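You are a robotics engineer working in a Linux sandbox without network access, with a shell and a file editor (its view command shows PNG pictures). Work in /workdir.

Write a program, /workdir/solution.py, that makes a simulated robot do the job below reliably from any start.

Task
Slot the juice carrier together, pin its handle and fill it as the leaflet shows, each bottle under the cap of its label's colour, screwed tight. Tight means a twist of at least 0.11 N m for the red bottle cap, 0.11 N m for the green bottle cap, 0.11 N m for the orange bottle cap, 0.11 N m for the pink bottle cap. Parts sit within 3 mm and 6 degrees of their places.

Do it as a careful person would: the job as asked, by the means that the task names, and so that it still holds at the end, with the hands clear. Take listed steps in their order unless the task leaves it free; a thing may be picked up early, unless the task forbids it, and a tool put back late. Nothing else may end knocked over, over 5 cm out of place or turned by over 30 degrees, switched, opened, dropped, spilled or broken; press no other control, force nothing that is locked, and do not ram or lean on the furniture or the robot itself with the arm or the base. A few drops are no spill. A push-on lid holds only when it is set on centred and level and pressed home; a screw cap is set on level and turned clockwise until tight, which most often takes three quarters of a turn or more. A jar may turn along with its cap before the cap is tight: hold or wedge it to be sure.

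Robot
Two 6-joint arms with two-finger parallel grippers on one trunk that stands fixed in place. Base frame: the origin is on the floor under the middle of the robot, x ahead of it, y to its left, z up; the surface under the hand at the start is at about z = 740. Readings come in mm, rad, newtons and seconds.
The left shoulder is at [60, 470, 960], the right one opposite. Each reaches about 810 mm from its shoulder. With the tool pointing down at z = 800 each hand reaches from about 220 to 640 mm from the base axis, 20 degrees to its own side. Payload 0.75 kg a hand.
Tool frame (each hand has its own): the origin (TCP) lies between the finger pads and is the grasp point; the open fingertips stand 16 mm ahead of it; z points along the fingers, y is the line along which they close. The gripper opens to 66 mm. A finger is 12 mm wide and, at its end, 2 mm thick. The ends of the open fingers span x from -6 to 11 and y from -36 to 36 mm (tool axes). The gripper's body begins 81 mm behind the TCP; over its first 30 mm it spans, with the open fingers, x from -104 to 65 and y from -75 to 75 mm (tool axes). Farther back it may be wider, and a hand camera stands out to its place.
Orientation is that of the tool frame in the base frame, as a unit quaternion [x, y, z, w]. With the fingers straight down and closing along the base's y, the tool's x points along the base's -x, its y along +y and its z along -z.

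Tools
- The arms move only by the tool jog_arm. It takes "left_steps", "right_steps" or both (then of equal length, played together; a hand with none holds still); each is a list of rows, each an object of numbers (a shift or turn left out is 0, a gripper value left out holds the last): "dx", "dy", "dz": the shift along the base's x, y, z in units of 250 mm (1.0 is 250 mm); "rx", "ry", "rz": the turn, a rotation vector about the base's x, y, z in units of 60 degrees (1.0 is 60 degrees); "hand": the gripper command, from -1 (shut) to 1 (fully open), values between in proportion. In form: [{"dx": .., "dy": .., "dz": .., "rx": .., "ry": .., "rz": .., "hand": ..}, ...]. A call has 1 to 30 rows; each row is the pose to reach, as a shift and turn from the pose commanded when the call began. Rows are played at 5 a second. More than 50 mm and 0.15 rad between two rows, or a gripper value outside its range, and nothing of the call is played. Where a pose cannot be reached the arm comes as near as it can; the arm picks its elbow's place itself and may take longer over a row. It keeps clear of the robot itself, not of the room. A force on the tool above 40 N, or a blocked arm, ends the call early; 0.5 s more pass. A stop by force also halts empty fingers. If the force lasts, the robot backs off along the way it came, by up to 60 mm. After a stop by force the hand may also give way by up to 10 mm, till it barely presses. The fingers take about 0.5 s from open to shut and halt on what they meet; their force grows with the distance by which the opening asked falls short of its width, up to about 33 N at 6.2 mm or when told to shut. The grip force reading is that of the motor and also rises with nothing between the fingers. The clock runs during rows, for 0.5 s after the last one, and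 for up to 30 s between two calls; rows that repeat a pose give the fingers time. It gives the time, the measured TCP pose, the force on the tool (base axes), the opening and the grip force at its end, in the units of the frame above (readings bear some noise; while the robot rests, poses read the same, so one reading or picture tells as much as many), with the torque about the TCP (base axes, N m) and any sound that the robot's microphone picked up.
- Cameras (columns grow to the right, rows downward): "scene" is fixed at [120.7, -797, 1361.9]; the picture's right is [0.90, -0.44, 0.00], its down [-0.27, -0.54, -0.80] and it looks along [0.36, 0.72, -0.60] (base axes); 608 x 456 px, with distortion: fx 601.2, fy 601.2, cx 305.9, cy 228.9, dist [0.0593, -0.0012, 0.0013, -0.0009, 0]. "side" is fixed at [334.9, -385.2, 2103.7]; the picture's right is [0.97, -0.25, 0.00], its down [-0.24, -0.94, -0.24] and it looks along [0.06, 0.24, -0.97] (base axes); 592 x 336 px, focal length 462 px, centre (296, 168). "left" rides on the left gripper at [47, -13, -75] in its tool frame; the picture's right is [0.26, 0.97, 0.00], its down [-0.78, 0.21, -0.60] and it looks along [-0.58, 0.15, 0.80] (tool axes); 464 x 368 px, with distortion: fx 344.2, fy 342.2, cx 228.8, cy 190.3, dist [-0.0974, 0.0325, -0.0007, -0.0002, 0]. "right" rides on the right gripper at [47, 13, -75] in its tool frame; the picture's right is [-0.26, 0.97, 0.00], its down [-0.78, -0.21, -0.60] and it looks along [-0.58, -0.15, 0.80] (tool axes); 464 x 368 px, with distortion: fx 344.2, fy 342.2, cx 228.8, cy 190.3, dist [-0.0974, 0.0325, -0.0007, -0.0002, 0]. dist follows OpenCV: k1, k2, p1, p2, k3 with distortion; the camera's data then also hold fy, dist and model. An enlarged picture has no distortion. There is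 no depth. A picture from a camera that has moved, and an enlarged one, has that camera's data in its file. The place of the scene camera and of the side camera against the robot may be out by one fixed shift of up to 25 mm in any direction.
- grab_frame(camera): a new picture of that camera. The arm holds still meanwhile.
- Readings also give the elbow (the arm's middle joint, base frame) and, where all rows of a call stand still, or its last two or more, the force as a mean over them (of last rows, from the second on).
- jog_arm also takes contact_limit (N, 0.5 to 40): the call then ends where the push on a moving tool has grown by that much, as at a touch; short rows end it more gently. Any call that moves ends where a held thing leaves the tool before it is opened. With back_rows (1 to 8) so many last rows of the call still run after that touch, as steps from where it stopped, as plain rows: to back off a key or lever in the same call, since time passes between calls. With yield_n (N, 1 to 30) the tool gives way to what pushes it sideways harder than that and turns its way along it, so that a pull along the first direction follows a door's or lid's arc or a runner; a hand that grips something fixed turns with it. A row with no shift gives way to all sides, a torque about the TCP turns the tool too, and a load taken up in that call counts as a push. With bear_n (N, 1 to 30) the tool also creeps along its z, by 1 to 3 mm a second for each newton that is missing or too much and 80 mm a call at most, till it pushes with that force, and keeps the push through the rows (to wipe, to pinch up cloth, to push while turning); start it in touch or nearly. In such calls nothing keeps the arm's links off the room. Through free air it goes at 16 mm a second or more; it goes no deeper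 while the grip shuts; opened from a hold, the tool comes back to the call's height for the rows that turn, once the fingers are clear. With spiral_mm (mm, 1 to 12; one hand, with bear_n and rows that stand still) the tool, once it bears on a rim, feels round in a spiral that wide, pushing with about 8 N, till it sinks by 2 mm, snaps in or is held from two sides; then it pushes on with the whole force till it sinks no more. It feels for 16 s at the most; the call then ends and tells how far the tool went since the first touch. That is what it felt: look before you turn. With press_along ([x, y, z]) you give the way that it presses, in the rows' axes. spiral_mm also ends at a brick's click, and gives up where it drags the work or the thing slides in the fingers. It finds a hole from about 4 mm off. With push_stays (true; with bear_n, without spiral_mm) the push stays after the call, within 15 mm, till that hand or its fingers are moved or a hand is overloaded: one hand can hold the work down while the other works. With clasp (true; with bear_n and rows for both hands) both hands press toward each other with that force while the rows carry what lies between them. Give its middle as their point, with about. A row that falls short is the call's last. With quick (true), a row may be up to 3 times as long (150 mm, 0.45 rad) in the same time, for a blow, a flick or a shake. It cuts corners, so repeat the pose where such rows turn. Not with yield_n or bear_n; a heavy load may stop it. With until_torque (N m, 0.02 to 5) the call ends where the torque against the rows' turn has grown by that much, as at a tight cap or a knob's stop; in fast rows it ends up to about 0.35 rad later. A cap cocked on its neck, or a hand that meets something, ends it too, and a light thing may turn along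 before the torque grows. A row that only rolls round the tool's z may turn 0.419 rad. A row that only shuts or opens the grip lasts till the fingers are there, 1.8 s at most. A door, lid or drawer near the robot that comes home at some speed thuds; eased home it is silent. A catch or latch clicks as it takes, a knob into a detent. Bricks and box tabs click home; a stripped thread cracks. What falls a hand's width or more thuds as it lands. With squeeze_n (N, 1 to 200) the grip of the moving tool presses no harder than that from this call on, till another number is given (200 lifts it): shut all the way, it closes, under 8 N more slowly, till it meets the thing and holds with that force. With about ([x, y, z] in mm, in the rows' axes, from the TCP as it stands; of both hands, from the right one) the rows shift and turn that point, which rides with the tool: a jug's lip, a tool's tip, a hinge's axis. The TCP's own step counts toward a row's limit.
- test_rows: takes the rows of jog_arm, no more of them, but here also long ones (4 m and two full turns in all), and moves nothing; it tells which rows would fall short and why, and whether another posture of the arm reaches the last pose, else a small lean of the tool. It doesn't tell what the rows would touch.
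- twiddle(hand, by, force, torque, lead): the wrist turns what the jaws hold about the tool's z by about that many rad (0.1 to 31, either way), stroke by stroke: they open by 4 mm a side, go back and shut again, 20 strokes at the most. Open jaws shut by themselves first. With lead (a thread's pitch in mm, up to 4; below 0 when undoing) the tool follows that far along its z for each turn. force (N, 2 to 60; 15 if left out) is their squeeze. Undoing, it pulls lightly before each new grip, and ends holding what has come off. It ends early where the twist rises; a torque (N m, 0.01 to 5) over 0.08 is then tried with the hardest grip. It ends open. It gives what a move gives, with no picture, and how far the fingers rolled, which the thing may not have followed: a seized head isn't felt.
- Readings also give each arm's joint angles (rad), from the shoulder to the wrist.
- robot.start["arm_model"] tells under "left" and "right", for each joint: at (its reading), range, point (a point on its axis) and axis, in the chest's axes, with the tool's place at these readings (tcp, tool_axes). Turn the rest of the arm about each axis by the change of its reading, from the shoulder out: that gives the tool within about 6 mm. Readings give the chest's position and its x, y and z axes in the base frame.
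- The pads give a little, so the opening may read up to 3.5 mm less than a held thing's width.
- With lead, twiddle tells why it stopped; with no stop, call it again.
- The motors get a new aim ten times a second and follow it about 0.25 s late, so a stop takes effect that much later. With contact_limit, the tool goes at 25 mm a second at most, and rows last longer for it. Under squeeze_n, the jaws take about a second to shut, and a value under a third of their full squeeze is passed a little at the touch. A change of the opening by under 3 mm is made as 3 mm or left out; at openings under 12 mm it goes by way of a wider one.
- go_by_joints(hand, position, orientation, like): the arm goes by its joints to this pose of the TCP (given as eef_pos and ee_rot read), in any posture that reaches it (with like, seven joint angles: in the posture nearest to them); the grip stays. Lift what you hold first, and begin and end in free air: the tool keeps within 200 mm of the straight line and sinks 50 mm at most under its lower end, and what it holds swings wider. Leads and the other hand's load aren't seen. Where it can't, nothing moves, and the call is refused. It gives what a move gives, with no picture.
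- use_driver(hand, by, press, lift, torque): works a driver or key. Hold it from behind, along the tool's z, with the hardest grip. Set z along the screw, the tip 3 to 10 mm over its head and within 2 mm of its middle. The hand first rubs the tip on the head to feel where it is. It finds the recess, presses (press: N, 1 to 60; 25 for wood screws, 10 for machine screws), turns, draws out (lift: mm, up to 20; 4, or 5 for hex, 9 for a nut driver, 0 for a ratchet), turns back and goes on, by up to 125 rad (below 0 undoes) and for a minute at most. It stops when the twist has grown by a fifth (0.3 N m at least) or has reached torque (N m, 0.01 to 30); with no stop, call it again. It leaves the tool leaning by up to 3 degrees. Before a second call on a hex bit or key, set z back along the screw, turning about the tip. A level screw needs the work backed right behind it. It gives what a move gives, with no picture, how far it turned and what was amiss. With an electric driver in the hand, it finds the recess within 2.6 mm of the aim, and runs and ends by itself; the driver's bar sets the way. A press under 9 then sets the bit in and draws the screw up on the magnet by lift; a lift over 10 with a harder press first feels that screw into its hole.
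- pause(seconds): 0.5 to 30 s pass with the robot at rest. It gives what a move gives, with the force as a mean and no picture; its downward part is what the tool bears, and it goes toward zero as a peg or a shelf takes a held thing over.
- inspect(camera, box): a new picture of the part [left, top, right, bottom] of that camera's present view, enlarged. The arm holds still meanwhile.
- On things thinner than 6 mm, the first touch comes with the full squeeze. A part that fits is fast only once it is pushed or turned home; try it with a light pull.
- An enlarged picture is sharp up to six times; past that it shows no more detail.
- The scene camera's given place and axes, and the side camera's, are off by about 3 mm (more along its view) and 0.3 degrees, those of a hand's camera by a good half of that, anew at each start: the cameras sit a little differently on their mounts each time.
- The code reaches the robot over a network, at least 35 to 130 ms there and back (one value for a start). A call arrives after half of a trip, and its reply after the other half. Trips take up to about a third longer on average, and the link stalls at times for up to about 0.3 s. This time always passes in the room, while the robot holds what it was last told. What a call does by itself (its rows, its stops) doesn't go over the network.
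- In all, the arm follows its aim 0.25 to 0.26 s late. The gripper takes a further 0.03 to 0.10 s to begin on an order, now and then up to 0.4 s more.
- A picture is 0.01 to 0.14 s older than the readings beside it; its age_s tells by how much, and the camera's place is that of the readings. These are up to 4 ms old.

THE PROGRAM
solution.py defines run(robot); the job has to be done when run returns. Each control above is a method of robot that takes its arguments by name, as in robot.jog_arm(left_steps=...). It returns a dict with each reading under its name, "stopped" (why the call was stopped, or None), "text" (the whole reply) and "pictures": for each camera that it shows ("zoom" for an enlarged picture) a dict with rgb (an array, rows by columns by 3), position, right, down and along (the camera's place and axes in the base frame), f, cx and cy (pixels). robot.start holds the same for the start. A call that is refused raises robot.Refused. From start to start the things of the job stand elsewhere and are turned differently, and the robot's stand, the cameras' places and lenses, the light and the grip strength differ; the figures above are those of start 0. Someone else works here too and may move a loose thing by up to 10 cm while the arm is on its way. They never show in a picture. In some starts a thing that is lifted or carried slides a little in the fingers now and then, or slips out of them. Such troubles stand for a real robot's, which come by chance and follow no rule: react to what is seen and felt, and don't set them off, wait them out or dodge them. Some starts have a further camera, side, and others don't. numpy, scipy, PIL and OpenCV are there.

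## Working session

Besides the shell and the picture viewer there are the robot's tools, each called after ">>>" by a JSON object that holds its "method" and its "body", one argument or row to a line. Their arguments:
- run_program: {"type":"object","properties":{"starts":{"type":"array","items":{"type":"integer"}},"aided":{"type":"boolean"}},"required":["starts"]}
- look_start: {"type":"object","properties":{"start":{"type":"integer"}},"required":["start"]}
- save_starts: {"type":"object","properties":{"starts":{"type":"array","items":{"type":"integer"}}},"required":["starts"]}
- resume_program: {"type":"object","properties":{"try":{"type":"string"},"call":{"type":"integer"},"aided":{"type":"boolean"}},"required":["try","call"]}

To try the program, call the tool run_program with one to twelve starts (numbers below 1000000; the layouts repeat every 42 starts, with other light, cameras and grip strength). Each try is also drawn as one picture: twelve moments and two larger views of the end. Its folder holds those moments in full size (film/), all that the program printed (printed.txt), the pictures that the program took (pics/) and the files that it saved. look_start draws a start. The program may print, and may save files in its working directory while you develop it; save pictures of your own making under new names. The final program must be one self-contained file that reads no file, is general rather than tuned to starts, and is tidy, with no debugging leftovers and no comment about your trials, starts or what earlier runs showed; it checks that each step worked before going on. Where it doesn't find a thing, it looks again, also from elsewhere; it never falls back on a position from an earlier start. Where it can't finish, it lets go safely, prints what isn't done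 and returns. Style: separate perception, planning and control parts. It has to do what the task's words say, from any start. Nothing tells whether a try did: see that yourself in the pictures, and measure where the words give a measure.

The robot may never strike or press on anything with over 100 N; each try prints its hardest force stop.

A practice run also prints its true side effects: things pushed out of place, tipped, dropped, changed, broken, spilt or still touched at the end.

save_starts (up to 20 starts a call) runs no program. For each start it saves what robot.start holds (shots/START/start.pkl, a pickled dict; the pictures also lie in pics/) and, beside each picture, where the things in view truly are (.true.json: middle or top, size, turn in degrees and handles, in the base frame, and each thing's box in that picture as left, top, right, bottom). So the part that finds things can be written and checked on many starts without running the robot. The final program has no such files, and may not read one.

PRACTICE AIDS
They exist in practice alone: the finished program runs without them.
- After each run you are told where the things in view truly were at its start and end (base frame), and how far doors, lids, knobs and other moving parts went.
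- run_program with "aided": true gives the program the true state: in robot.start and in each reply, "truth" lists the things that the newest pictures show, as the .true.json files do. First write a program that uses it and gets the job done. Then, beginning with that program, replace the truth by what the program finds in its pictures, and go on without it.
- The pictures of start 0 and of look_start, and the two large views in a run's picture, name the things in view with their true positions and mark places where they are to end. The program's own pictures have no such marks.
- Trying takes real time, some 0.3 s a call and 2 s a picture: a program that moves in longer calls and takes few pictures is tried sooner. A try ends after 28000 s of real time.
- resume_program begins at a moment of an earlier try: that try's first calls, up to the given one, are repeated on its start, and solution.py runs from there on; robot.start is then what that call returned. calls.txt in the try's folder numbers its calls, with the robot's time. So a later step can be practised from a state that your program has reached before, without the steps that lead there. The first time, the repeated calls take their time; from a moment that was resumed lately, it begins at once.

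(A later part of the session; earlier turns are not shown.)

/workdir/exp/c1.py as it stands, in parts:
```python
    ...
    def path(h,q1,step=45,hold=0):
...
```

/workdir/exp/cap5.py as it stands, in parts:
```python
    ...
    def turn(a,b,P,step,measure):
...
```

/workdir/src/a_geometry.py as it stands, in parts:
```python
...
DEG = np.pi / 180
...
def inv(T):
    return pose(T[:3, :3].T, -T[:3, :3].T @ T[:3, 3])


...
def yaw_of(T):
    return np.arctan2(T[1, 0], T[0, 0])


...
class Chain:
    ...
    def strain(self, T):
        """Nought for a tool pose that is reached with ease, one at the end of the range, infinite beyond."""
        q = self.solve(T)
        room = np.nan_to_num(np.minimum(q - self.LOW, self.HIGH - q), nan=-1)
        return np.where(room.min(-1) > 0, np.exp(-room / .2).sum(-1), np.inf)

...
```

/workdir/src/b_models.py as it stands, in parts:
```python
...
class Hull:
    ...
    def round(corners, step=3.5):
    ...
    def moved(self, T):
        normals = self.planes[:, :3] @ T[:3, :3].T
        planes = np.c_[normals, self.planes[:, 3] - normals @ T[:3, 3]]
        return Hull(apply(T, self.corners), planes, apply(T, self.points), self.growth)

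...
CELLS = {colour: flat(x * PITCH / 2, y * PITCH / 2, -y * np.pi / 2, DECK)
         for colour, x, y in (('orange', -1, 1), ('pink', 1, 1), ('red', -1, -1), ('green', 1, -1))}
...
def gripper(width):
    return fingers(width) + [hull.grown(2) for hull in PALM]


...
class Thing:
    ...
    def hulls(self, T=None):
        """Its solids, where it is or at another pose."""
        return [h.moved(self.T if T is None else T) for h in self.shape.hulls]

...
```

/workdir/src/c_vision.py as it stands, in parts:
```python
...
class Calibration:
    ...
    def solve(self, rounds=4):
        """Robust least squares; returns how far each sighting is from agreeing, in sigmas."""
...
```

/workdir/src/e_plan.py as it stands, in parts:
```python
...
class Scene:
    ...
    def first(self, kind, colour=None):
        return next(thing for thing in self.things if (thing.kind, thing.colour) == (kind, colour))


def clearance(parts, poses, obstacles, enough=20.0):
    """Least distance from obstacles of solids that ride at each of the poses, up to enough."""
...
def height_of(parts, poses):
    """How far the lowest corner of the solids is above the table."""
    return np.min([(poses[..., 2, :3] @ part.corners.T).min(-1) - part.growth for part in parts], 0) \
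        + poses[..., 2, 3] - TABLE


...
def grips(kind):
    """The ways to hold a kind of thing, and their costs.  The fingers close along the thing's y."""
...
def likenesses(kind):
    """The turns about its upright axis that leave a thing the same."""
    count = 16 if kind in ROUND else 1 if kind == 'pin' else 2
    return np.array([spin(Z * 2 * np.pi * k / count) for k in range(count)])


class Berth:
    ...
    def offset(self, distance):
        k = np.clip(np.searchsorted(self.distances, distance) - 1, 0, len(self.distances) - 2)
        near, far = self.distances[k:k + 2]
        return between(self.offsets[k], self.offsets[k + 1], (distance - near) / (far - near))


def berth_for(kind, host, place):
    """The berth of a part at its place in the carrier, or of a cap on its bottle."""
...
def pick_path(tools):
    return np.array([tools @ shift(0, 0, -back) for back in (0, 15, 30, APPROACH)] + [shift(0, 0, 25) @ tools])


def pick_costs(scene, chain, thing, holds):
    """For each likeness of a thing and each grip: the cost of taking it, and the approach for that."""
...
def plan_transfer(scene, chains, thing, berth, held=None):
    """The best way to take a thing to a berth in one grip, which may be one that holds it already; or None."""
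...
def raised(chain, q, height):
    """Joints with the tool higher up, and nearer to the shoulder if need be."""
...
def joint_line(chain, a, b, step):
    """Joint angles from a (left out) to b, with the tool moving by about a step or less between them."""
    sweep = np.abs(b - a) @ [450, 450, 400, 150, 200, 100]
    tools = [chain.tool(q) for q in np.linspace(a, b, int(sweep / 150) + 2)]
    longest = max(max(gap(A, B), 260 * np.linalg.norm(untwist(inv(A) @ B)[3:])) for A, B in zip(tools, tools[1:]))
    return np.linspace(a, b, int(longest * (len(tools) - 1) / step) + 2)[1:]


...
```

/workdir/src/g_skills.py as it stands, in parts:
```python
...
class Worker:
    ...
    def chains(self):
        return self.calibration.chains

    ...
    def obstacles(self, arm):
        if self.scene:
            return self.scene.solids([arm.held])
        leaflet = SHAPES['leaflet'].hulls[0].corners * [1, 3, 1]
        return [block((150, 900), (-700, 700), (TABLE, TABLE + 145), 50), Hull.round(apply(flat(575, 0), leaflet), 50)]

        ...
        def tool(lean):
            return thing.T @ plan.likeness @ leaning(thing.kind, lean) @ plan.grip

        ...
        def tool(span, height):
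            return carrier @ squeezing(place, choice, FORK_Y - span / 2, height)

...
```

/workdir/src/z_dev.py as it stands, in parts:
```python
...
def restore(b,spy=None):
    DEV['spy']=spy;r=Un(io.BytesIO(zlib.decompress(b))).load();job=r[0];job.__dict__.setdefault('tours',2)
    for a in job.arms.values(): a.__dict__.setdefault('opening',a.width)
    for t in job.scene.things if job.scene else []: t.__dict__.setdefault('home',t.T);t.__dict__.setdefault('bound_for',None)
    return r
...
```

```bash
cd /workdir; grep -n "== step\|TROUBLE" runs/029_start31/log.txt | tail -40 | cut -c1-200; cat t13.py | head -40; cat show.py
```

```text
1:== step 0 finding the things call 0 t 0 real 0
32:== step 1 bringing the floor within reach call 60 t 88.0 real 115
48:== step 2 slotting in board 1 (cross) call 106 t 169.8 real 192
63:== step 3 slotting in board 2 (cross) call 150 t 223.5 real 244
75:== step 4 slotting in board 3 (cross) call 194 t 273.2 real 286
89:== step 5 slotting in board 4 (side) call 236 t 317.5 real 326
102:== step 6 slotting in board 5 (side) call 283 t 370.0 real 372
115:== step 7 slotting in board 6 (handle) call 332 t 428.5 real 427
129:== step 8 bringing the hole for pin 1 within reach call 390 t 491.8 real 491
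131:== step 9 pushing pin 1 home call 392 t 491.8 real 500
168:== step 10 bringing the hole for pin 2 within reach call 495 t 650.3 real 626
170:== step 11 pushing pin 2 home call 497 t 650.3 real 632
208:== step 12 bringing the cells within reach call 614 t 810.3 real 752
217:== step 13 standing the orange bottle in its cell call 637 t 841.9 real 784
233:== step 14 standing the pink bottle in its cell call 682 t 902.2 real 840
251:== step 15 standing the red bottle in its cell call 731 t 952.9 real 889
254:TROUBLE 0 Trouble('the fingers met something on their way in') 740 (take) (close_in)
276:== step 16 standing the green bottle in its cell call 791 t 1024.9 real 962
291:== step 17 screwing the orange cap on call 843 t 1088.4 real 1025
314:== step 18 tightening the orange cap call 982 t 1285.7 real 1244
332:== step 19 centring the orange bottle call 1043 t 1371.0 real 1341
341:== step 20 screwing the pink cap on call 1067 t 1395.9 real 1368
366:== step 21 tightening the pink cap call 1219 t 1606.2 real 1633
384:== step 22 centring the pink bottle call 1284 t 1694.0 real 1732
398:== step 23 screwing the red cap on call 1329 t 1745.0 real 1773
400:TROUBLE 0 OutOfReach('there is no room to set the red cap down') 1331 (transfer) (berth)
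411:TROUBLE 1 OutOfReach('there is no room to set the red cap down') 1360 (transfer) (berth)
704:TROUBLE 2 OutOfReach('there is no room to set the red cap down') 2281 (transfer) (berth)
715:TROUBLE 3 OutOfReach('there is no room to set the red cap down') 2310 (transfer) (berth)
732:TROUBLE 4 OutOfReach('there is no room to set the red cap down') 2358 (transfer) (berth)
import re,sys,numpy as np
rows=[]
for run,yaw in (('029_start14',-146),('029_start21',-125),('029_start24',33),('029_start28',-33),('029_start31',-164),('028_start21',-123)):
    L=open(f'runs/{run}/log.txt').read().split('\n');col=None;prev=None;w=None;out={}
    for l in L:
        m=re.search(r'== step \d+ \w+ the (\w+) (cap|bottle)',l)
        if m: col=m[1]
        if 'wring' in l:
            v=re.findall(r'\[([^\]]*)\]',l);w=(float(l.split()[3]),np.array(v[-2].split(),float))
        m=re.search(r'TRUE (\w+).*byaw (\S+)',l)
        if m:
            b=float(m[2])
            if m[1]=='top' and w:
                s=1 if col in('orange','pink') else -1;y=np.radians(yaw);back=s*np.array([-np.sin(y),np.cos(y)]);left=np.array([back[1],-back[0]])
                out.setdefault(col,[]).append((w[1][:2]@back,w[1][:2]@left,w[0],(prev-b+180)%360-180));w=None
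            prev=b
    for c,r in out.items(): print(run,c,' '.join('(%.1f %.1f|%.2f|%d)'%x for x in r[:9]))
    rows+=[x for r in out.values() for x in r]
r=np.array(rows)
for lo,hi in((-9,-2),(-2,-1),(-1,0),(0,1),(1,2),(2,3),(3,4),(4,5),(5,6),(6,12)):
    k=(r[:,0]>=lo)&(r[:,0]<hi)
    if k.any(): print(lo,hi,k.sum(),'met %.2f sd %.2f turn %.0f'%(r[k,2].mean(),r[k,2].std(),r[k,3].mean()))
import sys,glob,cv2,numpy as np
d=glob.glob('/workdir/runs/%03d_*start%s'%(int(sys.argv[1]),sys.argv[2]))[0]
ims=[cv2.imread(f'{d}/d{int(k):03d}.jpg') for k in sys.argv[3:]];w=max(i.shape[1] for i in ims)
im=np.vstack([np.pad(i,((0,0),(0,w-i.shape[1]),(0,0))) for i in ims]);k=min(1,1500/w,1500/len(im))
cv2.imwrite('/workdir/v/a.png',cv2.resize(im,None,fx=k,fy=k,interpolation=cv2.INTER_AREA))
```

```bash
cd /workdir; cat > t14.py <<'E'
import sys;sys.path[:0]=['/workdir/src']
from z_dev import *
job,k,n,_=restore(open('runs/029_start1/ck99.bin','rb').read())
arm=job.busy;print(arm.side,arm.held,arm.q,arm.T[:3,3],arm.width)
for t in job.scene.things: print(t,t.T[:3,3],round(yaw_of(t.T)/DEG))
sc=job.scene;thing=arm.held
berth=berth_for('bottle',sc.carrier.T,CELLS['green'])
plan=plan_transfer(sc,{arm.side:arm.chain},thing,berth,inv(arm.in_hand));print(plan and plan.cost)
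T=plan.goal@berth.offset(berth.distances[-1])@plan.turn@inv(arm.in_hand)
q=arm.chain.solve(T);np.set_printoptions(precision=2);print(q,T[:3,3],T[:3,2])
parts=gripper(arm.width)+[h.moved(arm.in_hand) for h in thing.shape.hulls];obs=job.obstacles(arm)
chain=arm.chain;start=arm.q;end=q;rest=arm.rest
lifts = [(0, 0), (30, 30), (70, 0), (0, 70), (70, 70), (130, 50), (50, 130), (130, 130), (200, 120), (120, 200)]
ways = [[raised(chain, start, a), raised(chain, end, b)] for a, b in lifts]
ways += [[raised(chain, start, h), raised(chain, (start + end) / 2, 2 * h), raised(chain, end, h)] for h in (50, 110)]
ways += [[raised(chain, start, h), rest, raised(chain, end, h)] for h in (0, 70, 150)]
for vias in ways:
    corners=[start]+vias+[end]
    line = [start] + [q for a, b in zip(corners, corners[1:]) for q in joint_line(chain, a, b, 14)]
    poses = np.array([chain.tool(q) for q in line])
    room = np.minimum(clearance(parts, poses, obs, 22), height_of(parts, poses));k=room.argmin()
    print([chain.tool(c)[:3,3].round() for c in vias],room[0].round(1),room[-1].round(1),room.min().round(1),k,len(line),[str(t) for t in sc.things if t is not thing and clearance(parts,poses[k],t.hulls())<room[k]+1])
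E
python t14.py
```

```text
right green bottle [ 0.6  0.9  1.  -0.1  0.8  0.2] [ 613.7 -130.9  862.2] 23.4
floor [ 392.9 -111.   740. ] -114
rack [523.  224.  740.6] -88
leaflet [699.8  99.2 741.3] -2
orange bottle [427.5 -96.  756. ] 156
pink bottle [ 404.6 -145.2  756. ] 156
red bottle [381.1 -76.1 756. ] -24
green bottle [ 615.9 -129.1  740.9] 22
orange cap [ 663.3 -253.   739. ] 0
pink cap [ 502.7 -146.2  740. ] -23
red cap [290.2 148.8 740.4] 90
green cap [ 291.3 -104.8  739.9] 157
stranger [ 524. -342.  740.] 0
stranger [ 422. -342.  740.] 0
stranger [ 524. -402.  740.] 0
stranger [ 410. -402.  740.] 0
stand [  0.   0. 740.] 0
0.17366248876557644
[ 1.06  0.37  1.63 -0.49  1.14  1.71] [ 357.34 -123.62  918.16] [ 0.43 -0.19 -0.88]
[array([ 614., -131.,  862.]), array([ 357., -124.,  918.])] 22.0 4.0 -17.1 17 25 ['orange bottle']
[array([ 614., -131.,  892.]), array([ 357., -124.,  948.])] 22.0 4.0 -11.9 16 29 ['orange bottle']
[array([ 614., -131.,  932.]), array([ 357., -124.,  918.])] 22.0 4.0 -16.7 21 29 ['orange bottle']
[array([ 614., -131.,  862.]), array([ 357., -124.,  988.])] 22.0 4.0 -11.8 15 31 ['orange bottle']
[array([ 614., -131.,  932.]), array([ 357., -124.,  988.])] 22.0 4.0 -2.7 25 35 ['floor']
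[array([ 614., -131.,  992.]), array([ 357., -124.,  968.])] 22.0 4.0 -3.0 25 35 ['floor']
[array([ 614., -131.,  912.]), array([ 357., -124., 1048.])] 22.0 4.0 0.9 32 38 ['floor']
[array([ 614., -131.,  992.]), array([ 357., -124., 1048.])] 22.0 4.0 0.9 36 42 ['floor']
[array([ 575., -154., 1062.]), array([ 357., -124., 1038.])] 22.0 4.0 1.4 38 43 ['floor']
[array([ 614., -131.,  982.]), array([ 357., -124., 1118.])] 22.0 4.0 -2.9 42 48 ['floor']
[array([ 614., -131.,  912.]), array([ 477., -101.,  986.]), array([ 357., -124.,  968.])] 22.0 4.0 -3.0 22 31 ['floor']
[array([ 614., -131.,  972.]), array([ 462., -114., 1106.]), array([ 357., -124., 1028.])] 22.0 4.0 1.8 38 43 ['floor']
[array([ 614., -131.,  862.]), array([ 226., -405., 1041.]), array([ 357., -124.,  918.])] 22.0 4.0 -3.9 72 76 ['floor']
[array([ 614., -131.,  932.]), array([ 226., -405., 1041.]), array([ 357., -124.,  988.])] 22.0 4.0 0.9 74 82 ['floor']
[array([ 597., -141., 1012.]), array([ 226., -405., 1041.]), array([ 357., -124., 1068.])] 22.0 4.0 -0.1 82 88 ['floor']
```

```bash
cd /workdir; sed -n 141,273p runs/029_start1/log.txt | grep -v "adv\|close_in\|width" | cut -c1-170
```

```text
== step 8 bringing the hole for pin 1 within reach call 399 t 510.8 real 487
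site [390.1  -4. ] -124.62 from [413.8  30.5] 175.38
drag plan (right 3.30 20 [orange bottle, pink cap])
plan orange bottle (right 1.88 12.00 42 0 [])
#33 c406 sight orange bottle right+scene m0.76/232 [-1.0 1.4 0.7 | -0.0 0.0 0.0] sd [0.2 0.4 0.6] colour 0.80
again 0.78 0.78 [0.2 -0.2 1.4 | 0.0 -0.2 0.0]
#34 c417 load orange bottle right+scene m0.78/185 [0.2 -0.2 1.4 | 0.0 -0.2 0.0] sd [0.3 0.2 0.6]
drag plan (right 2.60 20 [pink cap])
plan pink cap (right 4.30 20.00 46 0 [])
#35 c430 sight pink cap right+scene m0.89/121 [0.4 0.8 0.9 | 0.0 0.1 0.0] sd [0.4 0.3 0.6] colour 1.00
again 0.85 0.85 [0.4 -0.4 -0.8 | 0.7 -2.9 -0.0]
#36 c442 load pink cap right+scene m0.85/62 [0.4 -0.4 -0.8 | 0.7 -2.9 -0.0] sd [0.5 0.2 0.5]
drag plan (right 1.90 20 [])
drag plan (right 1.90 20 [])
#37 c459 sight floor right+scene+side m0.95/2648 [1.4 -0.3 1.7 | 0.0 -0.0 -0.0] sd [0.2 0.1 0.2] colour 1
drag None [-2.8 -9.3 -0.7 | 0.7 -0.6 0.9]
#38 c474 sight floor right+scene+side m0.97/1877 [0.1 5.7 1.1 | 0.1 0.1 -0.8] sd [0.2 0.1 0.2] colour 1
drag plan (right 0.49 3 [])
#39 c478 sight floor right+scene m0.97/1614 [0.1 -0.1 0.9 | 0.1 0.1 -0.0] sd [0.2 0.1 0.2] colour 1
drag None [-1.4 -10.9 -1.4 | 0.3 -0.6 1.3]
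#40 c493 sight floor right+scene+side m0.98/1931 [-0.7 4.4 1.5 | 0.1 0.1 -0.4] sd [0.1 0.1 0.2] colour 1
drag plan (right 0.49 3 [])
#41 c497 sight floor right+scene m0.96/1619 [0.1 0.2 1.3 | 0.1 0.1 0.0] sd [0.2 0.1 0.2] colour 1
drag None [-1.8 -11.0 -1.0 | 0.4 -0.4 1.3]
#42 c512 sight floor right+scene+side m0.97/1938 [-1.1 4.2 1.4 | -0.0 0.1 -0.3] sd [0.2 0.1 0.2] colour 1
drag plan (right 0.49 3 [])
#43 c516 sight floor right+scene m0.96/1624 [-0.0 -0.0 0.9 | -0.0 0.1 -0.0] sd [0.2 0.1 0.2] colour 1
drag None [-2.1 -10.0 -1.0 | 0.6 -0.7 0.9]
#44 c528 sight floor right+scene m0.97/1659 [-0.2 4.2 0.9 | 0.0 0.1 -0.6] sd [0.2 0.1 0.2] colour 1
drag plan (right 0.49 3 [])
#45 c532 sight floor right+scene m0.96/1626 [0.1 -0.2 0.8 | -0.0 0.1 -0.1] sd [0.2 0.1 0.2] colour 1
drag None [-1.7 -9.7 -0.9 | 0.6 -0.4 0.7]
#46 c545 sight floor right+scene m0.98/1642 [-1.1 4.4 1.0 | 0.1 0.1 -0.7] sd [0.2 0.1 0.2] colour 1
drag plan (right 0.49 3 [])
#47 c549 sight floor right+scene m0.96/1624 [-0.4 -0.4 0.9 | 0.0 0.1 -0.0] sd [0.2 0.1 0.2] colour 1
drag None [-2.4 -10.1 -0.5 | 0.3 -0.1 1.2]
#48 c565 sight floor right+scene+side m0.98/1935 [-0.9 4.5 1.2 | -0.0 0.1 -0.3] sd [0.1 0.1 0.2] colour 1
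drag plan (right 0.49 3 [])
#49 c569 sight floor right+scene m0.97/1631 [0.0 0.1 1.1 | -0.0 0.1 0.0] sd [0.2 0.1 0.2] colour 1
drag None [-1.2 -10.8 -1.2 | 0.5 -0.2 0.9]
#50 c585 sight floor right+scene+side m0.97/1928 [-2.2 3.3 1.3 | 0.1 0.1 -0.4] sd [0.2 0.1 0.2] colour 1
site [438.1 -20. ] -124.62 from [404.2  -9.4] -126.10
drag plan (right 0.70 7 [])
drag plan (right 0.70 7 [])
#51 c589 sight floor right+scene m0.96/1580 [0.2 -0.2 1.0 | 0.0 0.1 0.0] sd [0.2 0.1 0.2] colour 1
drag None [0.4 6.3 -3.6 | -0.3 -0.2 -0.5]
#52 c604 sight floor right+scene m0.97/1487 [6.1 -2.8 1.0 | -0.2 -0.1 0.4] sd [0.2 0.1 0.3] colour 1
drag plan (right 0.54 3 [])
#53 c608 sight floor right+scene m0.96/1598 [0.2 -0.2 1.0 | -0.2 -0.1 0.0] sd [0.2 0.1 0.2] colour 1
drag None [0.3 5.1 -3.0 | -0.2 0.3 -0.6]
#54 c621 sight floor right+scene m0.96/1508 [4.5 -4.5 0.6 | -0.6 -0.0 0.4] sd [0.2 0.1 0.3] colour 1
drag plan (right 0.54 3 [])
#55 c625 sight floor right+scene m0.95/1596 [0.2 -0.1 1.1 | -0.6 -0.1 -0.0] sd [0.2 0.1 0.2] colour 1
drag None [-0.0 6.6 -2.9 | -0.4 0.2 -0.7]
#56 c638 sight floor right+scene m0.94/1485 [3.5 -1.9 1.3 | -0.4 -0.0 0.4] sd [0.2 0.1 0.3] colour 1
drag plan (right 0.54 3 [])
#57 c642 sight floor right+scene m0.95/1618 [0.3 -0.2 1.2 | -0.6 -0.1 0.0] sd [0.2 0.1 0.2] colour 1
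drag None [-0.6 7.1 -2.6 | -0.3 0.1 -0.4]
#58 c656 sight floor right+scene m0.96/1523 [3.9 -1.9 1.0 | -0.7 0.0 0.4] sd [0.2 0.1 0.2] colour 1
drag plan (right 0.54 3 [])
#59 c660 sight floor right+scene m0.96/1613 [-0.3 0.5 1.3 | -0.6 -0.0 -0.1] sd [0.2 0.1 0.2] colour 1
drag None [0.5 7.0 -1.5 | -0.8 0.2 -0.5]
#60 c673 sight floor right+scene m0.94/1511 [2.7 -0.6 1.2 | -0.7 -0.0 0.1] sd [0.2 0.1 0.3] colour 1
drag plan (right 0.54 3 [])
#61 c677 sight floor right+scene m0.95/1612 [0.3 0.0 1.4 | -0.6 -0.0 -0.0] sd [0.2 0.1 0.2] colour 1
drag None [1.1 6.2 -1.9 | -0.2 0.5 -0.4]
#62 c689 sight floor right+scene m0.94/1522 [1.3 -3.0 1.3 | -0.2 -0.1 0.2] sd [0.2 0.1 0.3] colour 1
drag plan (right 0.54 3 [])
#63 c693 sight floor right+scene m0.95/1609 [-0.4 0.4 1.5 | -0.5 -0.0 0.1] sd [0.2 0.1 0.2] colour 1
drag None [1.8 7.3 -1.4 | -0.4 0.2 -0.5]
#64 c709 sight floor right+scene m0.96/1526 [1.5 -1.5 1.4 | -0.7 0.0 0.2] sd [0.2 0.1 0.2] colour 1
drag plan (right 0.54 3 [])
#65 c713 sight floor right+scene m0.95/1589 [-0.1 0.2 1.5 | -0.6 -0.0 -0.0] sd [0.2 0.1 0.2] colour 1
drag None [1.5 6.3 -1.6 | -0.6 0.6 -0.5]
#66 c727 sight floor right+scene m0.96/1526 [0.8 -1.9 1.2 | -0.6 -0.0 0.1] sd [0.2 0.1 0.2] colour 1
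drag plan (right 0.54 3 [])
#67 c731 sight floor right+scene m0.95/1617 [0.0 -0.2 1.4 | -0.6 -0.1 -0.0] sd [0.2 0.1 0.2] colour 1
drag None [-0.0 6.5 -2.2 | -0.3 0.0 -0.5]
#68 c746 sight floor right+scene m0.96/1516 [3.2 -2.4 1.0 | -0.6 -0.0 0.3] sd [0.2 0.1 0.2] colour 1
site [406.1 -20. ] -49.62 from [428.4 -18. ] -123.77
drag plan (right 1.20 15 [])
drag plan (right 1.20 15 [])
#69 c750 sight floor right+scene m0.95/1609 [0.1 -0.3 1.2 | -0.6 -0.1 -0.0] sd [0.2 0.1 0.2] colour 1
drag None [4.0 0.3 -0.7 | -0.3 -0.2 2.5]
#70 c765 sight floor right+scene+side m0.96/2338 [0.6 4.1 1.3 | 0.1 -0.1 -3.0] sd [0.2 0.1 0.2] colour 1
drag plan (left 0.60 3 [])
#71 c771 sight floor left+scene+side m0.97/2931 [2.2 -0.0 1.8 | -0.1 0.0 -0.0] sd [0.2 0.1 0.2] colour 1
drag None [-1.6 2.1 -0.9 | -0.2 -0.4 1.7]
#72 c787 sight floor left+scene+side m0.97/2854 [1.4 -0.8 1.9 | -0.1 -0.3 -1.8] sd [0.2 0.1 0.2] colour 1
== step 9 pushing pin 1 home call 787 t 970.1 real 907
```

```bash
cd /workdir; sed -n 1,60p runs/029_start31/log.txt | grep -v "adv\|close_in\|width\|calib" | cut -c1-170;  sed -n 398,440p runs/029_start31/log.txt | cut -c1-170; cat > t15.py <<'E'
import sys;sys.path[:0]=['/workdir/src']
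from z_dev import *
job,k,n,_=restore(open('runs/029_start31/ck23.bin','rb').read())
sc=job.scene
for t in job.scene.things: print(t,t.T[:3,3],round(yaw_of(t.T)/DEG))
thing=sc.first('cap','red');holds,costs=grips('cap')
for side,chain in job.chains.items():
    print(side,pick_costs(sc,chain,thing,holds)[0].min(0), chain.strain(pick_path((thing.T@likenesses('cap'))[:,None]@holds)).max(0).min(0))
    print(chain.shoulder,chain.offsets/DEG)
E
python t15.py
```

```text
== step 0 finding the things call 0 t 0 real 0
found orange bottle 0.71 [ 371.  -375.5]
found pink bottle 0.78 [ 439.1 -355.8]
found red bottle 0.71 [ 539.9 -311.3]
found green bottle 0.74 [ 766.  -349.9]
found orange cap 0.73 [ 626.8 -364.5]
found pink cap 0.89 [ 610.8 -245.2]
found red cap 0.80 [ 704.9 -319.2]
found green cap 0.85 [ 395.5 -273. ]
found pin 0.86 [ 352.9 -185.9]
found pin 0.82 [ 502.3 -230.7]
label -0.82
#1 c60 stock scene+side
== step 1 bringing the floor within reach call 60 t 88.0 real 115
site [ 386.5 -100. ] -77.83 from [490.9 -94.6] -92.83
drag plan (right 1.52 13 [pin])
plan pin (right 1.89 0.00 32 0 [])
#2 c66 sight pin right+scene m0.98/182 [-0.8 0.5 -0.2 | -0.0 0.1 0.5] sd [0.3 0.1 0.8] colour 1.00
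#3 c78 load pin right+scene+side m0.98/109 [0.1 -0.3 -1.5 | -0.0 0.3 -0.5] sd [0.3 0.1 0.6]
drag plan (right 0.82 13 [])
drag plan (right 0.82 13 [])
#4 c91 sight floor right+scene+side m0.97/895 [0.1 -0.6 -0.6 | -0.1 0.1 0.0] sd [0.1 0.1 0.2] colour 1
drag None [-0.2 -1.7 -0.5 | -0.1 -0.0 1.3]
#5 c106 sight floor right+scene+side m0.97/950 [1.4 2.3 -0.4 | 0.0 0.1 -0.1] sd [0.1 0.1 0.2] colour 1
== step 2 slotting in board 1 (cross) call 106 t 169.8 real 192
plan cross (left 2.08 20.00 22 0.00 [])
#6 c114 sight cross left+scene+side m0.98/404 [-0.8 0.2 -0.7 | -0.0 0.2 0.1] sd [0.5 0.2 0.5] colour 1
#7 c125 load cross left+scene m0.99/258 [0.9 -0.4 -0.1 | -0.1 -0.2 -0.3] sd [0.3 0.2 0.3] m0.98/375 [1.1 -0.1 0.5 | -0.1 0.0 -0.0] sd [0.1 0.2 0.2]
#8 c128 load cross left+scene m1.00/258 [-0.0 -0.1 0.2 | 0.2 -0.1 -0.2] sd [0.3 0.2 0.3] m0.99/371 [0.1 -0.2 0.4 | -0.1 0.0 -0.0] sd [0.1 0.2 0.2]
#9 c138 load cross left+scene m0.99/258 [-0.1 0.1 -0.1 | 0.1 0.0 0.0] sd [0.3 0.2 0.3] m0.97/381 [0.1 0.1 0.5 | -0.1 -0.0 0.0] sd [0.1 0.2 0.2]
== step 23 screwing the red cap on call 1329 t 1745.0 real 1773
plan red cap None
TROUBLE 0 OutOfReach('there is no room to set the red cap down') 1331 (transfer) (berth)
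#102 c1336 relocate floor scene+side+scene m0.00/0 [1.5 1.4 0.0 | 0.0 0.0 -0.1] sd [0. 0. 0.] sure 0.93
site [ 402.5 -164. ] -166.91 from [ 399.  -129.9] -136.91
drag plan (right 0.45 7 [])
drag plan (right 0.45 7 [])
#103 c1343 sight floor right+scene+side m0.91/1980 [-1.3 -1.5 0.1 | -0.1 -0.0 0.0] sd [0.1 0.1 0.3] colour 1
close_in miss [-0.3  0.5  0.1]
width 5.20
drag None [-0.0 1.7 -0.9 | -0.1 -0.2 -2.3]
#104 c1358 sight floor right+scene+side m0.90/2223 [-0.3 -0.7 -0.3 | 0.0 0.0 1.7] sd [0.1 0.1 0.3] colour 1
plan red cap None
TROUBLE 1 OutOfReach('there is no room to set the red cap down') 1360 (transfer) (berth)
#105 c1365 relocate floor scene+side+scene m0.00/0 [0.4 1.4 0.0 | 0.0 0.0 -0.0] sd [0. 0. 0.] sure 0.94
site [ 402.5 -132. ] -147.99 from [ 402.8 -162.8] -162.99
drag plan (right 0.36 5 [])
drag plan (right 0.36 5 [])
#106 c1372 sight floor right+scene+side m0.91/2220 [-0.4 -1.6 -0.4 | -0.0 -0.0 0.1] sd [0.1 0.1 0.3] colour 1
close_in miss [-0.1  0.  -0.6]
width 5.00
drag None [1.1 -8.2 -0.1 | 0.2 0.4 2.4]
#107 c1387 sight floor right+scene+side m0.93/1950 [0.8 3.6 -0.7 | -0.1 -0.1 -2.1] sd [0.1 0.1 0.2] colour 1
drag plan (right 0.29 3 [])
#108 c1392 sight floor right+scene+side m0.94/2134 [-0.2 -0.4 -0.9 | -0.1 -0.1 -0.0] sd [0.1 0.1 0.3] colour 1
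close_in miss [ 0.3 -0.7  0.3]
width 5.00
drag None [0.7 -8.7 -0.4 | 0.1 0.5 2.4]
#109 c1409 sight floor right+scene+side m0.91/1996 [-0.3 3.6 -0.2 | -0.1 -0.1 -1.6] sd [0.1 0.1 0.2] colour 1
drag plan (right 0.29 3 [])
#110 c1414 sight floor right+scene+side m0.93/2136 [0.1 -0.2 -0.7 | -0.1 -0.1 -0.0] sd [0.1 0.1 0.3] colour 1
close_in miss [-0.2  0.4 -0.3]
width 5.20
drag None [0.4 -8.8 -0.5 | 0.3 0.3 2.3]
#111 c1428 sight floor right+scene+side m0.93/1980 [0.8 2.9 -0.3 | 0.2 -0.2 -1.6] sd [0.1 0.1 0.2] colour 1
drag plan (right 0.29 3 [])
#112 c1433 sight floor right+scene+side m0.93/2148 [0.0 0.1 -0.7 | 0.2 -0.2 -0.0] sd [0.1 0.1 0.3] colour 1
close_in miss [ 0.  -0.1 -0.1]
width 5.20
drag None [0.6 -9.0 -0.5 | 0.2 0.4 2.4]
#113 c1447 sight floor right+scene+side m0.92/1982 [0.1 2.9 -0.3 | -0.1 -0.1 -1.4] sd [0.1 0.1 0.2] colour 1
drag plan (right 0.29 3 [])
#114 c1452 sight floor right+scene+side m0.93/2183 [-0.1 -0.1 -0.8 | -0.1 -0.1 -0.1] sd [0.1 0.1 0.3] colour 1
floor [ 399.2 -127.9  740. ] -137
rack [434.4 145.2 741.4] -90
leaflet [713.7   1.1 742.2] 5
orange bottle [ 434.2 -129.2  756. ] 133
pink bottle [ 398.3 -165.3  756. ] 133
red bottle [403.5 -92.1 756. ] -47
green bottle [ 363.8 -126.3  756. ] -47
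orange cap [ 434.2 -129.2  841. ] 133
pink cap [ 398.3 -165.3  841. ] 133
red cap [ 704.9 -319.2  739.1] 0
green cap [ 395.5 -273.   739.3] 0
stranger [ 536. -468.  740.] 0
stranger [ 428. -486.  740.] 0
stranger [ 530. -564.  740.] 0
stranger [ 440. -552.  740.] 0
stand [  0.   0. 740.] 0
left [inf inf inf inf inf inf inf inf inf inf inf inf] [inf inf inf inf inf inf inf inf inf inf inf inf]
[ 61.  471.1 959.7] [-0.1  0.1  0.4 -0.2 -2.1  0.5]
right [inf inf inf inf inf inf inf inf inf inf inf inf] [inf inf inf inf inf inf 0.9 1.3 0.9 0.9 0.8 0.8]
[  58.2 -469.1  960.2] [-1.   0.  -0.2  2.8 -2.2  1.9]
```

```bash
cd /workdir; cat >> t15.py <<'E'
chain=job.chains['right'];np.set_printoptions(precision=1,linewidth=200)
fr=(thing.T@likenesses('cap'))[:,None]
paths=pick_path(fr@holds)
for g in (6,8,10):
  for k in range(16):
    st=chain.strain(paths[:,k,g]).max()
    if np.isfinite(st): print(g,k,st.round(1),height_of(gripper(36),paths[:,k,g]).min().round(1),[(str(t),clearance(gripper(36),paths[:,k,g],t.hulls()).min().round(1)) for t in sc.things if t is not thing and clearance(gripper(36),paths[:,k,g],t.hulls()).min()<12])
E
python t15.py | tail -40; python show.py 29 31 1
```

```text
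floor [ 399.2 -127.9  740. ] -137
rack [434.4 145.2 741.4] -90
leaflet [713.7   1.1 742.2] 5
orange bottle [ 434.2 -129.2  756. ] 133
pink bottle [ 398.3 -165.3  756. ] 133
red bottle [403.5 -92.1 756. ] -47
green bottle [ 363.8 -126.3  756. ] -47
orange cap [ 434.2 -129.2  841. ] 133
pink cap [ 398.3 -165.3  841. ] 133
red cap [ 704.9 -319.2  739.1] 0
green cap [ 395.5 -273.   739.3] 0
stranger [ 536. -468.  740.] 0
stranger [ 428. -486.  740.] 0
stranger [ 530. -564.  740.] 0
stranger [ 440. -552.  740.] 0
stand [  0.   0. 740.] 0
left [inf inf inf inf inf inf inf inf inf inf inf inf] [inf inf inf inf inf inf inf inf inf inf inf inf]
[ 61.  471.1 959.7] [-0.1  0.1  0.4 -0.2 -2.1  0.5]
right [inf inf inf inf inf inf inf inf inf inf inf inf] [inf inf inf inf inf inf 0.9 1.3 0.9 0.9 0.8 0.8]
[  58.2 -469.1  960.2] [-1.   0.  -0.2  2.8 -2.2  1.9]
6 0 0.9 0.9 []
6 1 0.9 0.9 []
6 2 1.3 0.9 []
8 0 0.9 0.6 []
8 1 0.9 0.6 []
8 2 0.9 0.6 []
8 15 1.0 0.6 []
10 0 1.3 0.4 []
10 2 0.8 0.4 []
10 15 0.9 0.4 []
```

View /workdir/v/a.png

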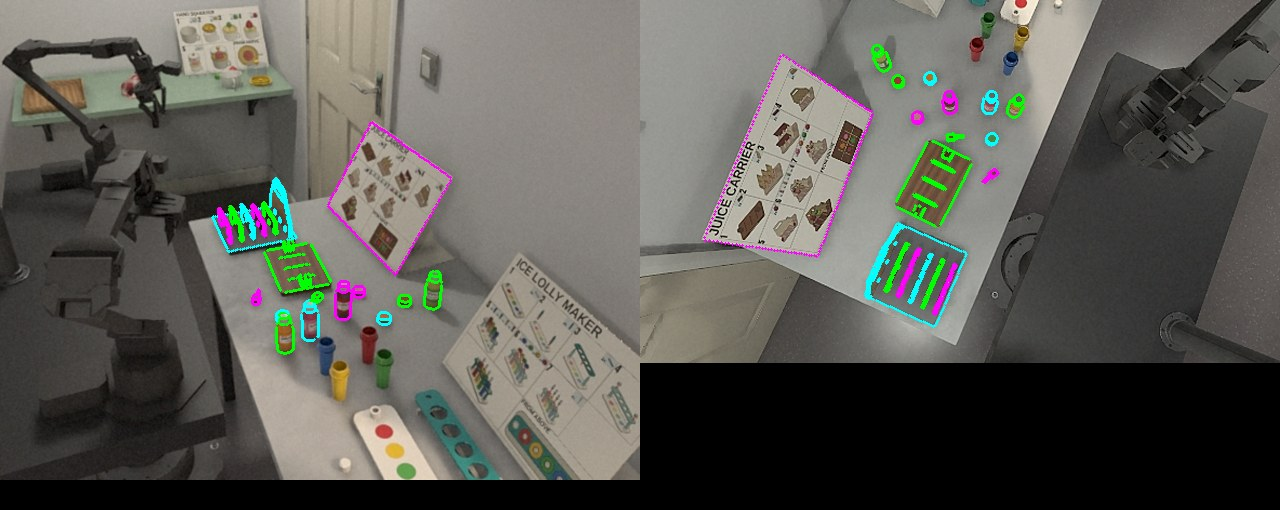

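```bash
cd /workdir; ls runs/029_start21 | grep -v "^d[0-9]\|^ck"; python t13.py; ls exp old
```

```text
calls.txt
film
film.png
log.txt
pics
printed.txt
solution.py
029_start14 orange (4.7 1.1|0.07|8) (4.7 -0.1|-0.05|8) (5.1 1.2|-0.15|14) (4.9 0.6|-0.09|5) (7.5 1.0|-0.04|6) (4.6 -0.0|0.09|11) (4.6 0.6|0.04|21) (5.8 0.5|-0.04|11) (5.0 0.4|-0.07|12)
029_start21 orange (2.2 0.8|0.17|14) (5.2 0.8|0.09|9) (-1.6 -0.1|0.18|30) (4.0 1.0|0.14|20)
029_start21 pink (0.5 2.7|0.29|22) (-0.8 1.0|0.38|6) (-0.3 1.5|0.26|13) (-1.5 1.4|0.26|13)
029_start21 red (1.5 0.5|0.34|19) (0.2 0.1|0.32|31) (-0.1 0.4|0.11|30) (0.2 0.6|0.25|36)
029_start21 green (1.2 -0.4|0.05|15) (1.5 -0.5|0.28|14) (4.4 -0.7|-0.09|9) (5.5 -0.4|-0.11|8) (6.5 -0.3|-0.00|6) (6.2 -0.1|0.06|4) (5.0 -0.8|0.11|5) (5.0 -0.8|0.02|7) (5.0 -0.1|-0.07|8)
029_start24 orange (2.6 -1.4|0.06|10) (3.0 -1.1|0.09|16) (6.4 -2.4|-0.09|5) (4.9 -1.8|-0.10|8) (3.9 -1.4|0.07|17) (3.1 -0.4|-0.12|19) (0.6 -0.6|0.14|21) (4.6 -1.9|-0.12|10) (7.3 -0.5|-0.12|5)
029_start28 orange (5.2 -0.0|0.01|8) (6.8 0.2|0.06|6) (6.4 -0.2|-0.01|8) (5.7 -0.7|-0.01|7) (6.8 0.4|0.03|4) (7.2 -0.4|-0.04|4) (6.7 -0.3|-0.02|4) (5.6 -0.3|-0.09|7) (5.9 -0.4|0.06|8)
029_start31 orange (0.9 -0.8|0.21|15) (0.5 -0.6|-0.03|29) (-1.7 1.3|0.23|14) (5.1 -1.5|-0.13|7)
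029_start31 pink (3.9 0.4|0.17|16) (0.6 1.1|0.21|4) (1.1 1.6|0.32|8) (1.6 1.6|0.23|4)
028_start21 orange (2.9 -0.3|0.25|15) (5.3 0.8|0.07|6) (3.7 -0.0|0.12|15) (4.0 0.6|0.15|15) (4.5 0.1|0.15|16) (-1.3 0.7|0.27|31)
028_start21 pink (0.5 2.6|0.27|5) (-0.2 3.4|0.32|24) (-3.6 1.2|0.32|18) (-2.2 1.8|0.31|14) (-2.2 1.6|0.29|16) (-1.4 1.5|0.32|14)
028_start21 red (0.5 0.8|0.28|22) (-0.0 0.5|0.30|31) (-0.6 1.1|0.23|33) (1.2 0.6|0.26|36) (-1.6 0.5|0.39|36) (0.1 0.9|0.28|29)
-9 -2 3 met 0.31 sd 0.01 turn 16
-2 -1 7 met 0.25 sd 0.09 turn 23
-1 0 12 met 0.24 sd 0.13 turn 20
0 1 12 met 0.20 sd 0.12 turn 20
1 2 18 met 0.15 sd 0.11 turn 18
2 3 13 met 0.10 sd 0.08 turn 17
3 4 23 met 0.02 sd 0.12 turn 14
4 5 41 met -0.04 sd 0.09 turn 10
5 6 76 met -0.04 sd 0.08 turn 6
6 12 92 met -0.04 sd 0.07 turn 5
exp:
arm.py
base.py
body.py
c1.py
cap1.py
cap2.py
cap3.py
cap4.py
cap5.py
cap6.py
cap7.py
e1.py
e2.py
e3.py
e4.py
e5.py
e6.py
vis.py
x1.py

old:
body.pkl
cal12.pkl
src1
src_ctx7
t1.pkl
t1.py
t2.pkl
t2.py
t3.py
t4.py
t5.py
t6.py
t7.py
t8.py
world0.pkl
world1.pkl
world11.pkl
world14.pkl
world17.pkl
world21.pkl
world24.pkl
world27.pkl
world28.pkl
world31.pkl
world4.pkl
world8.pkl
```

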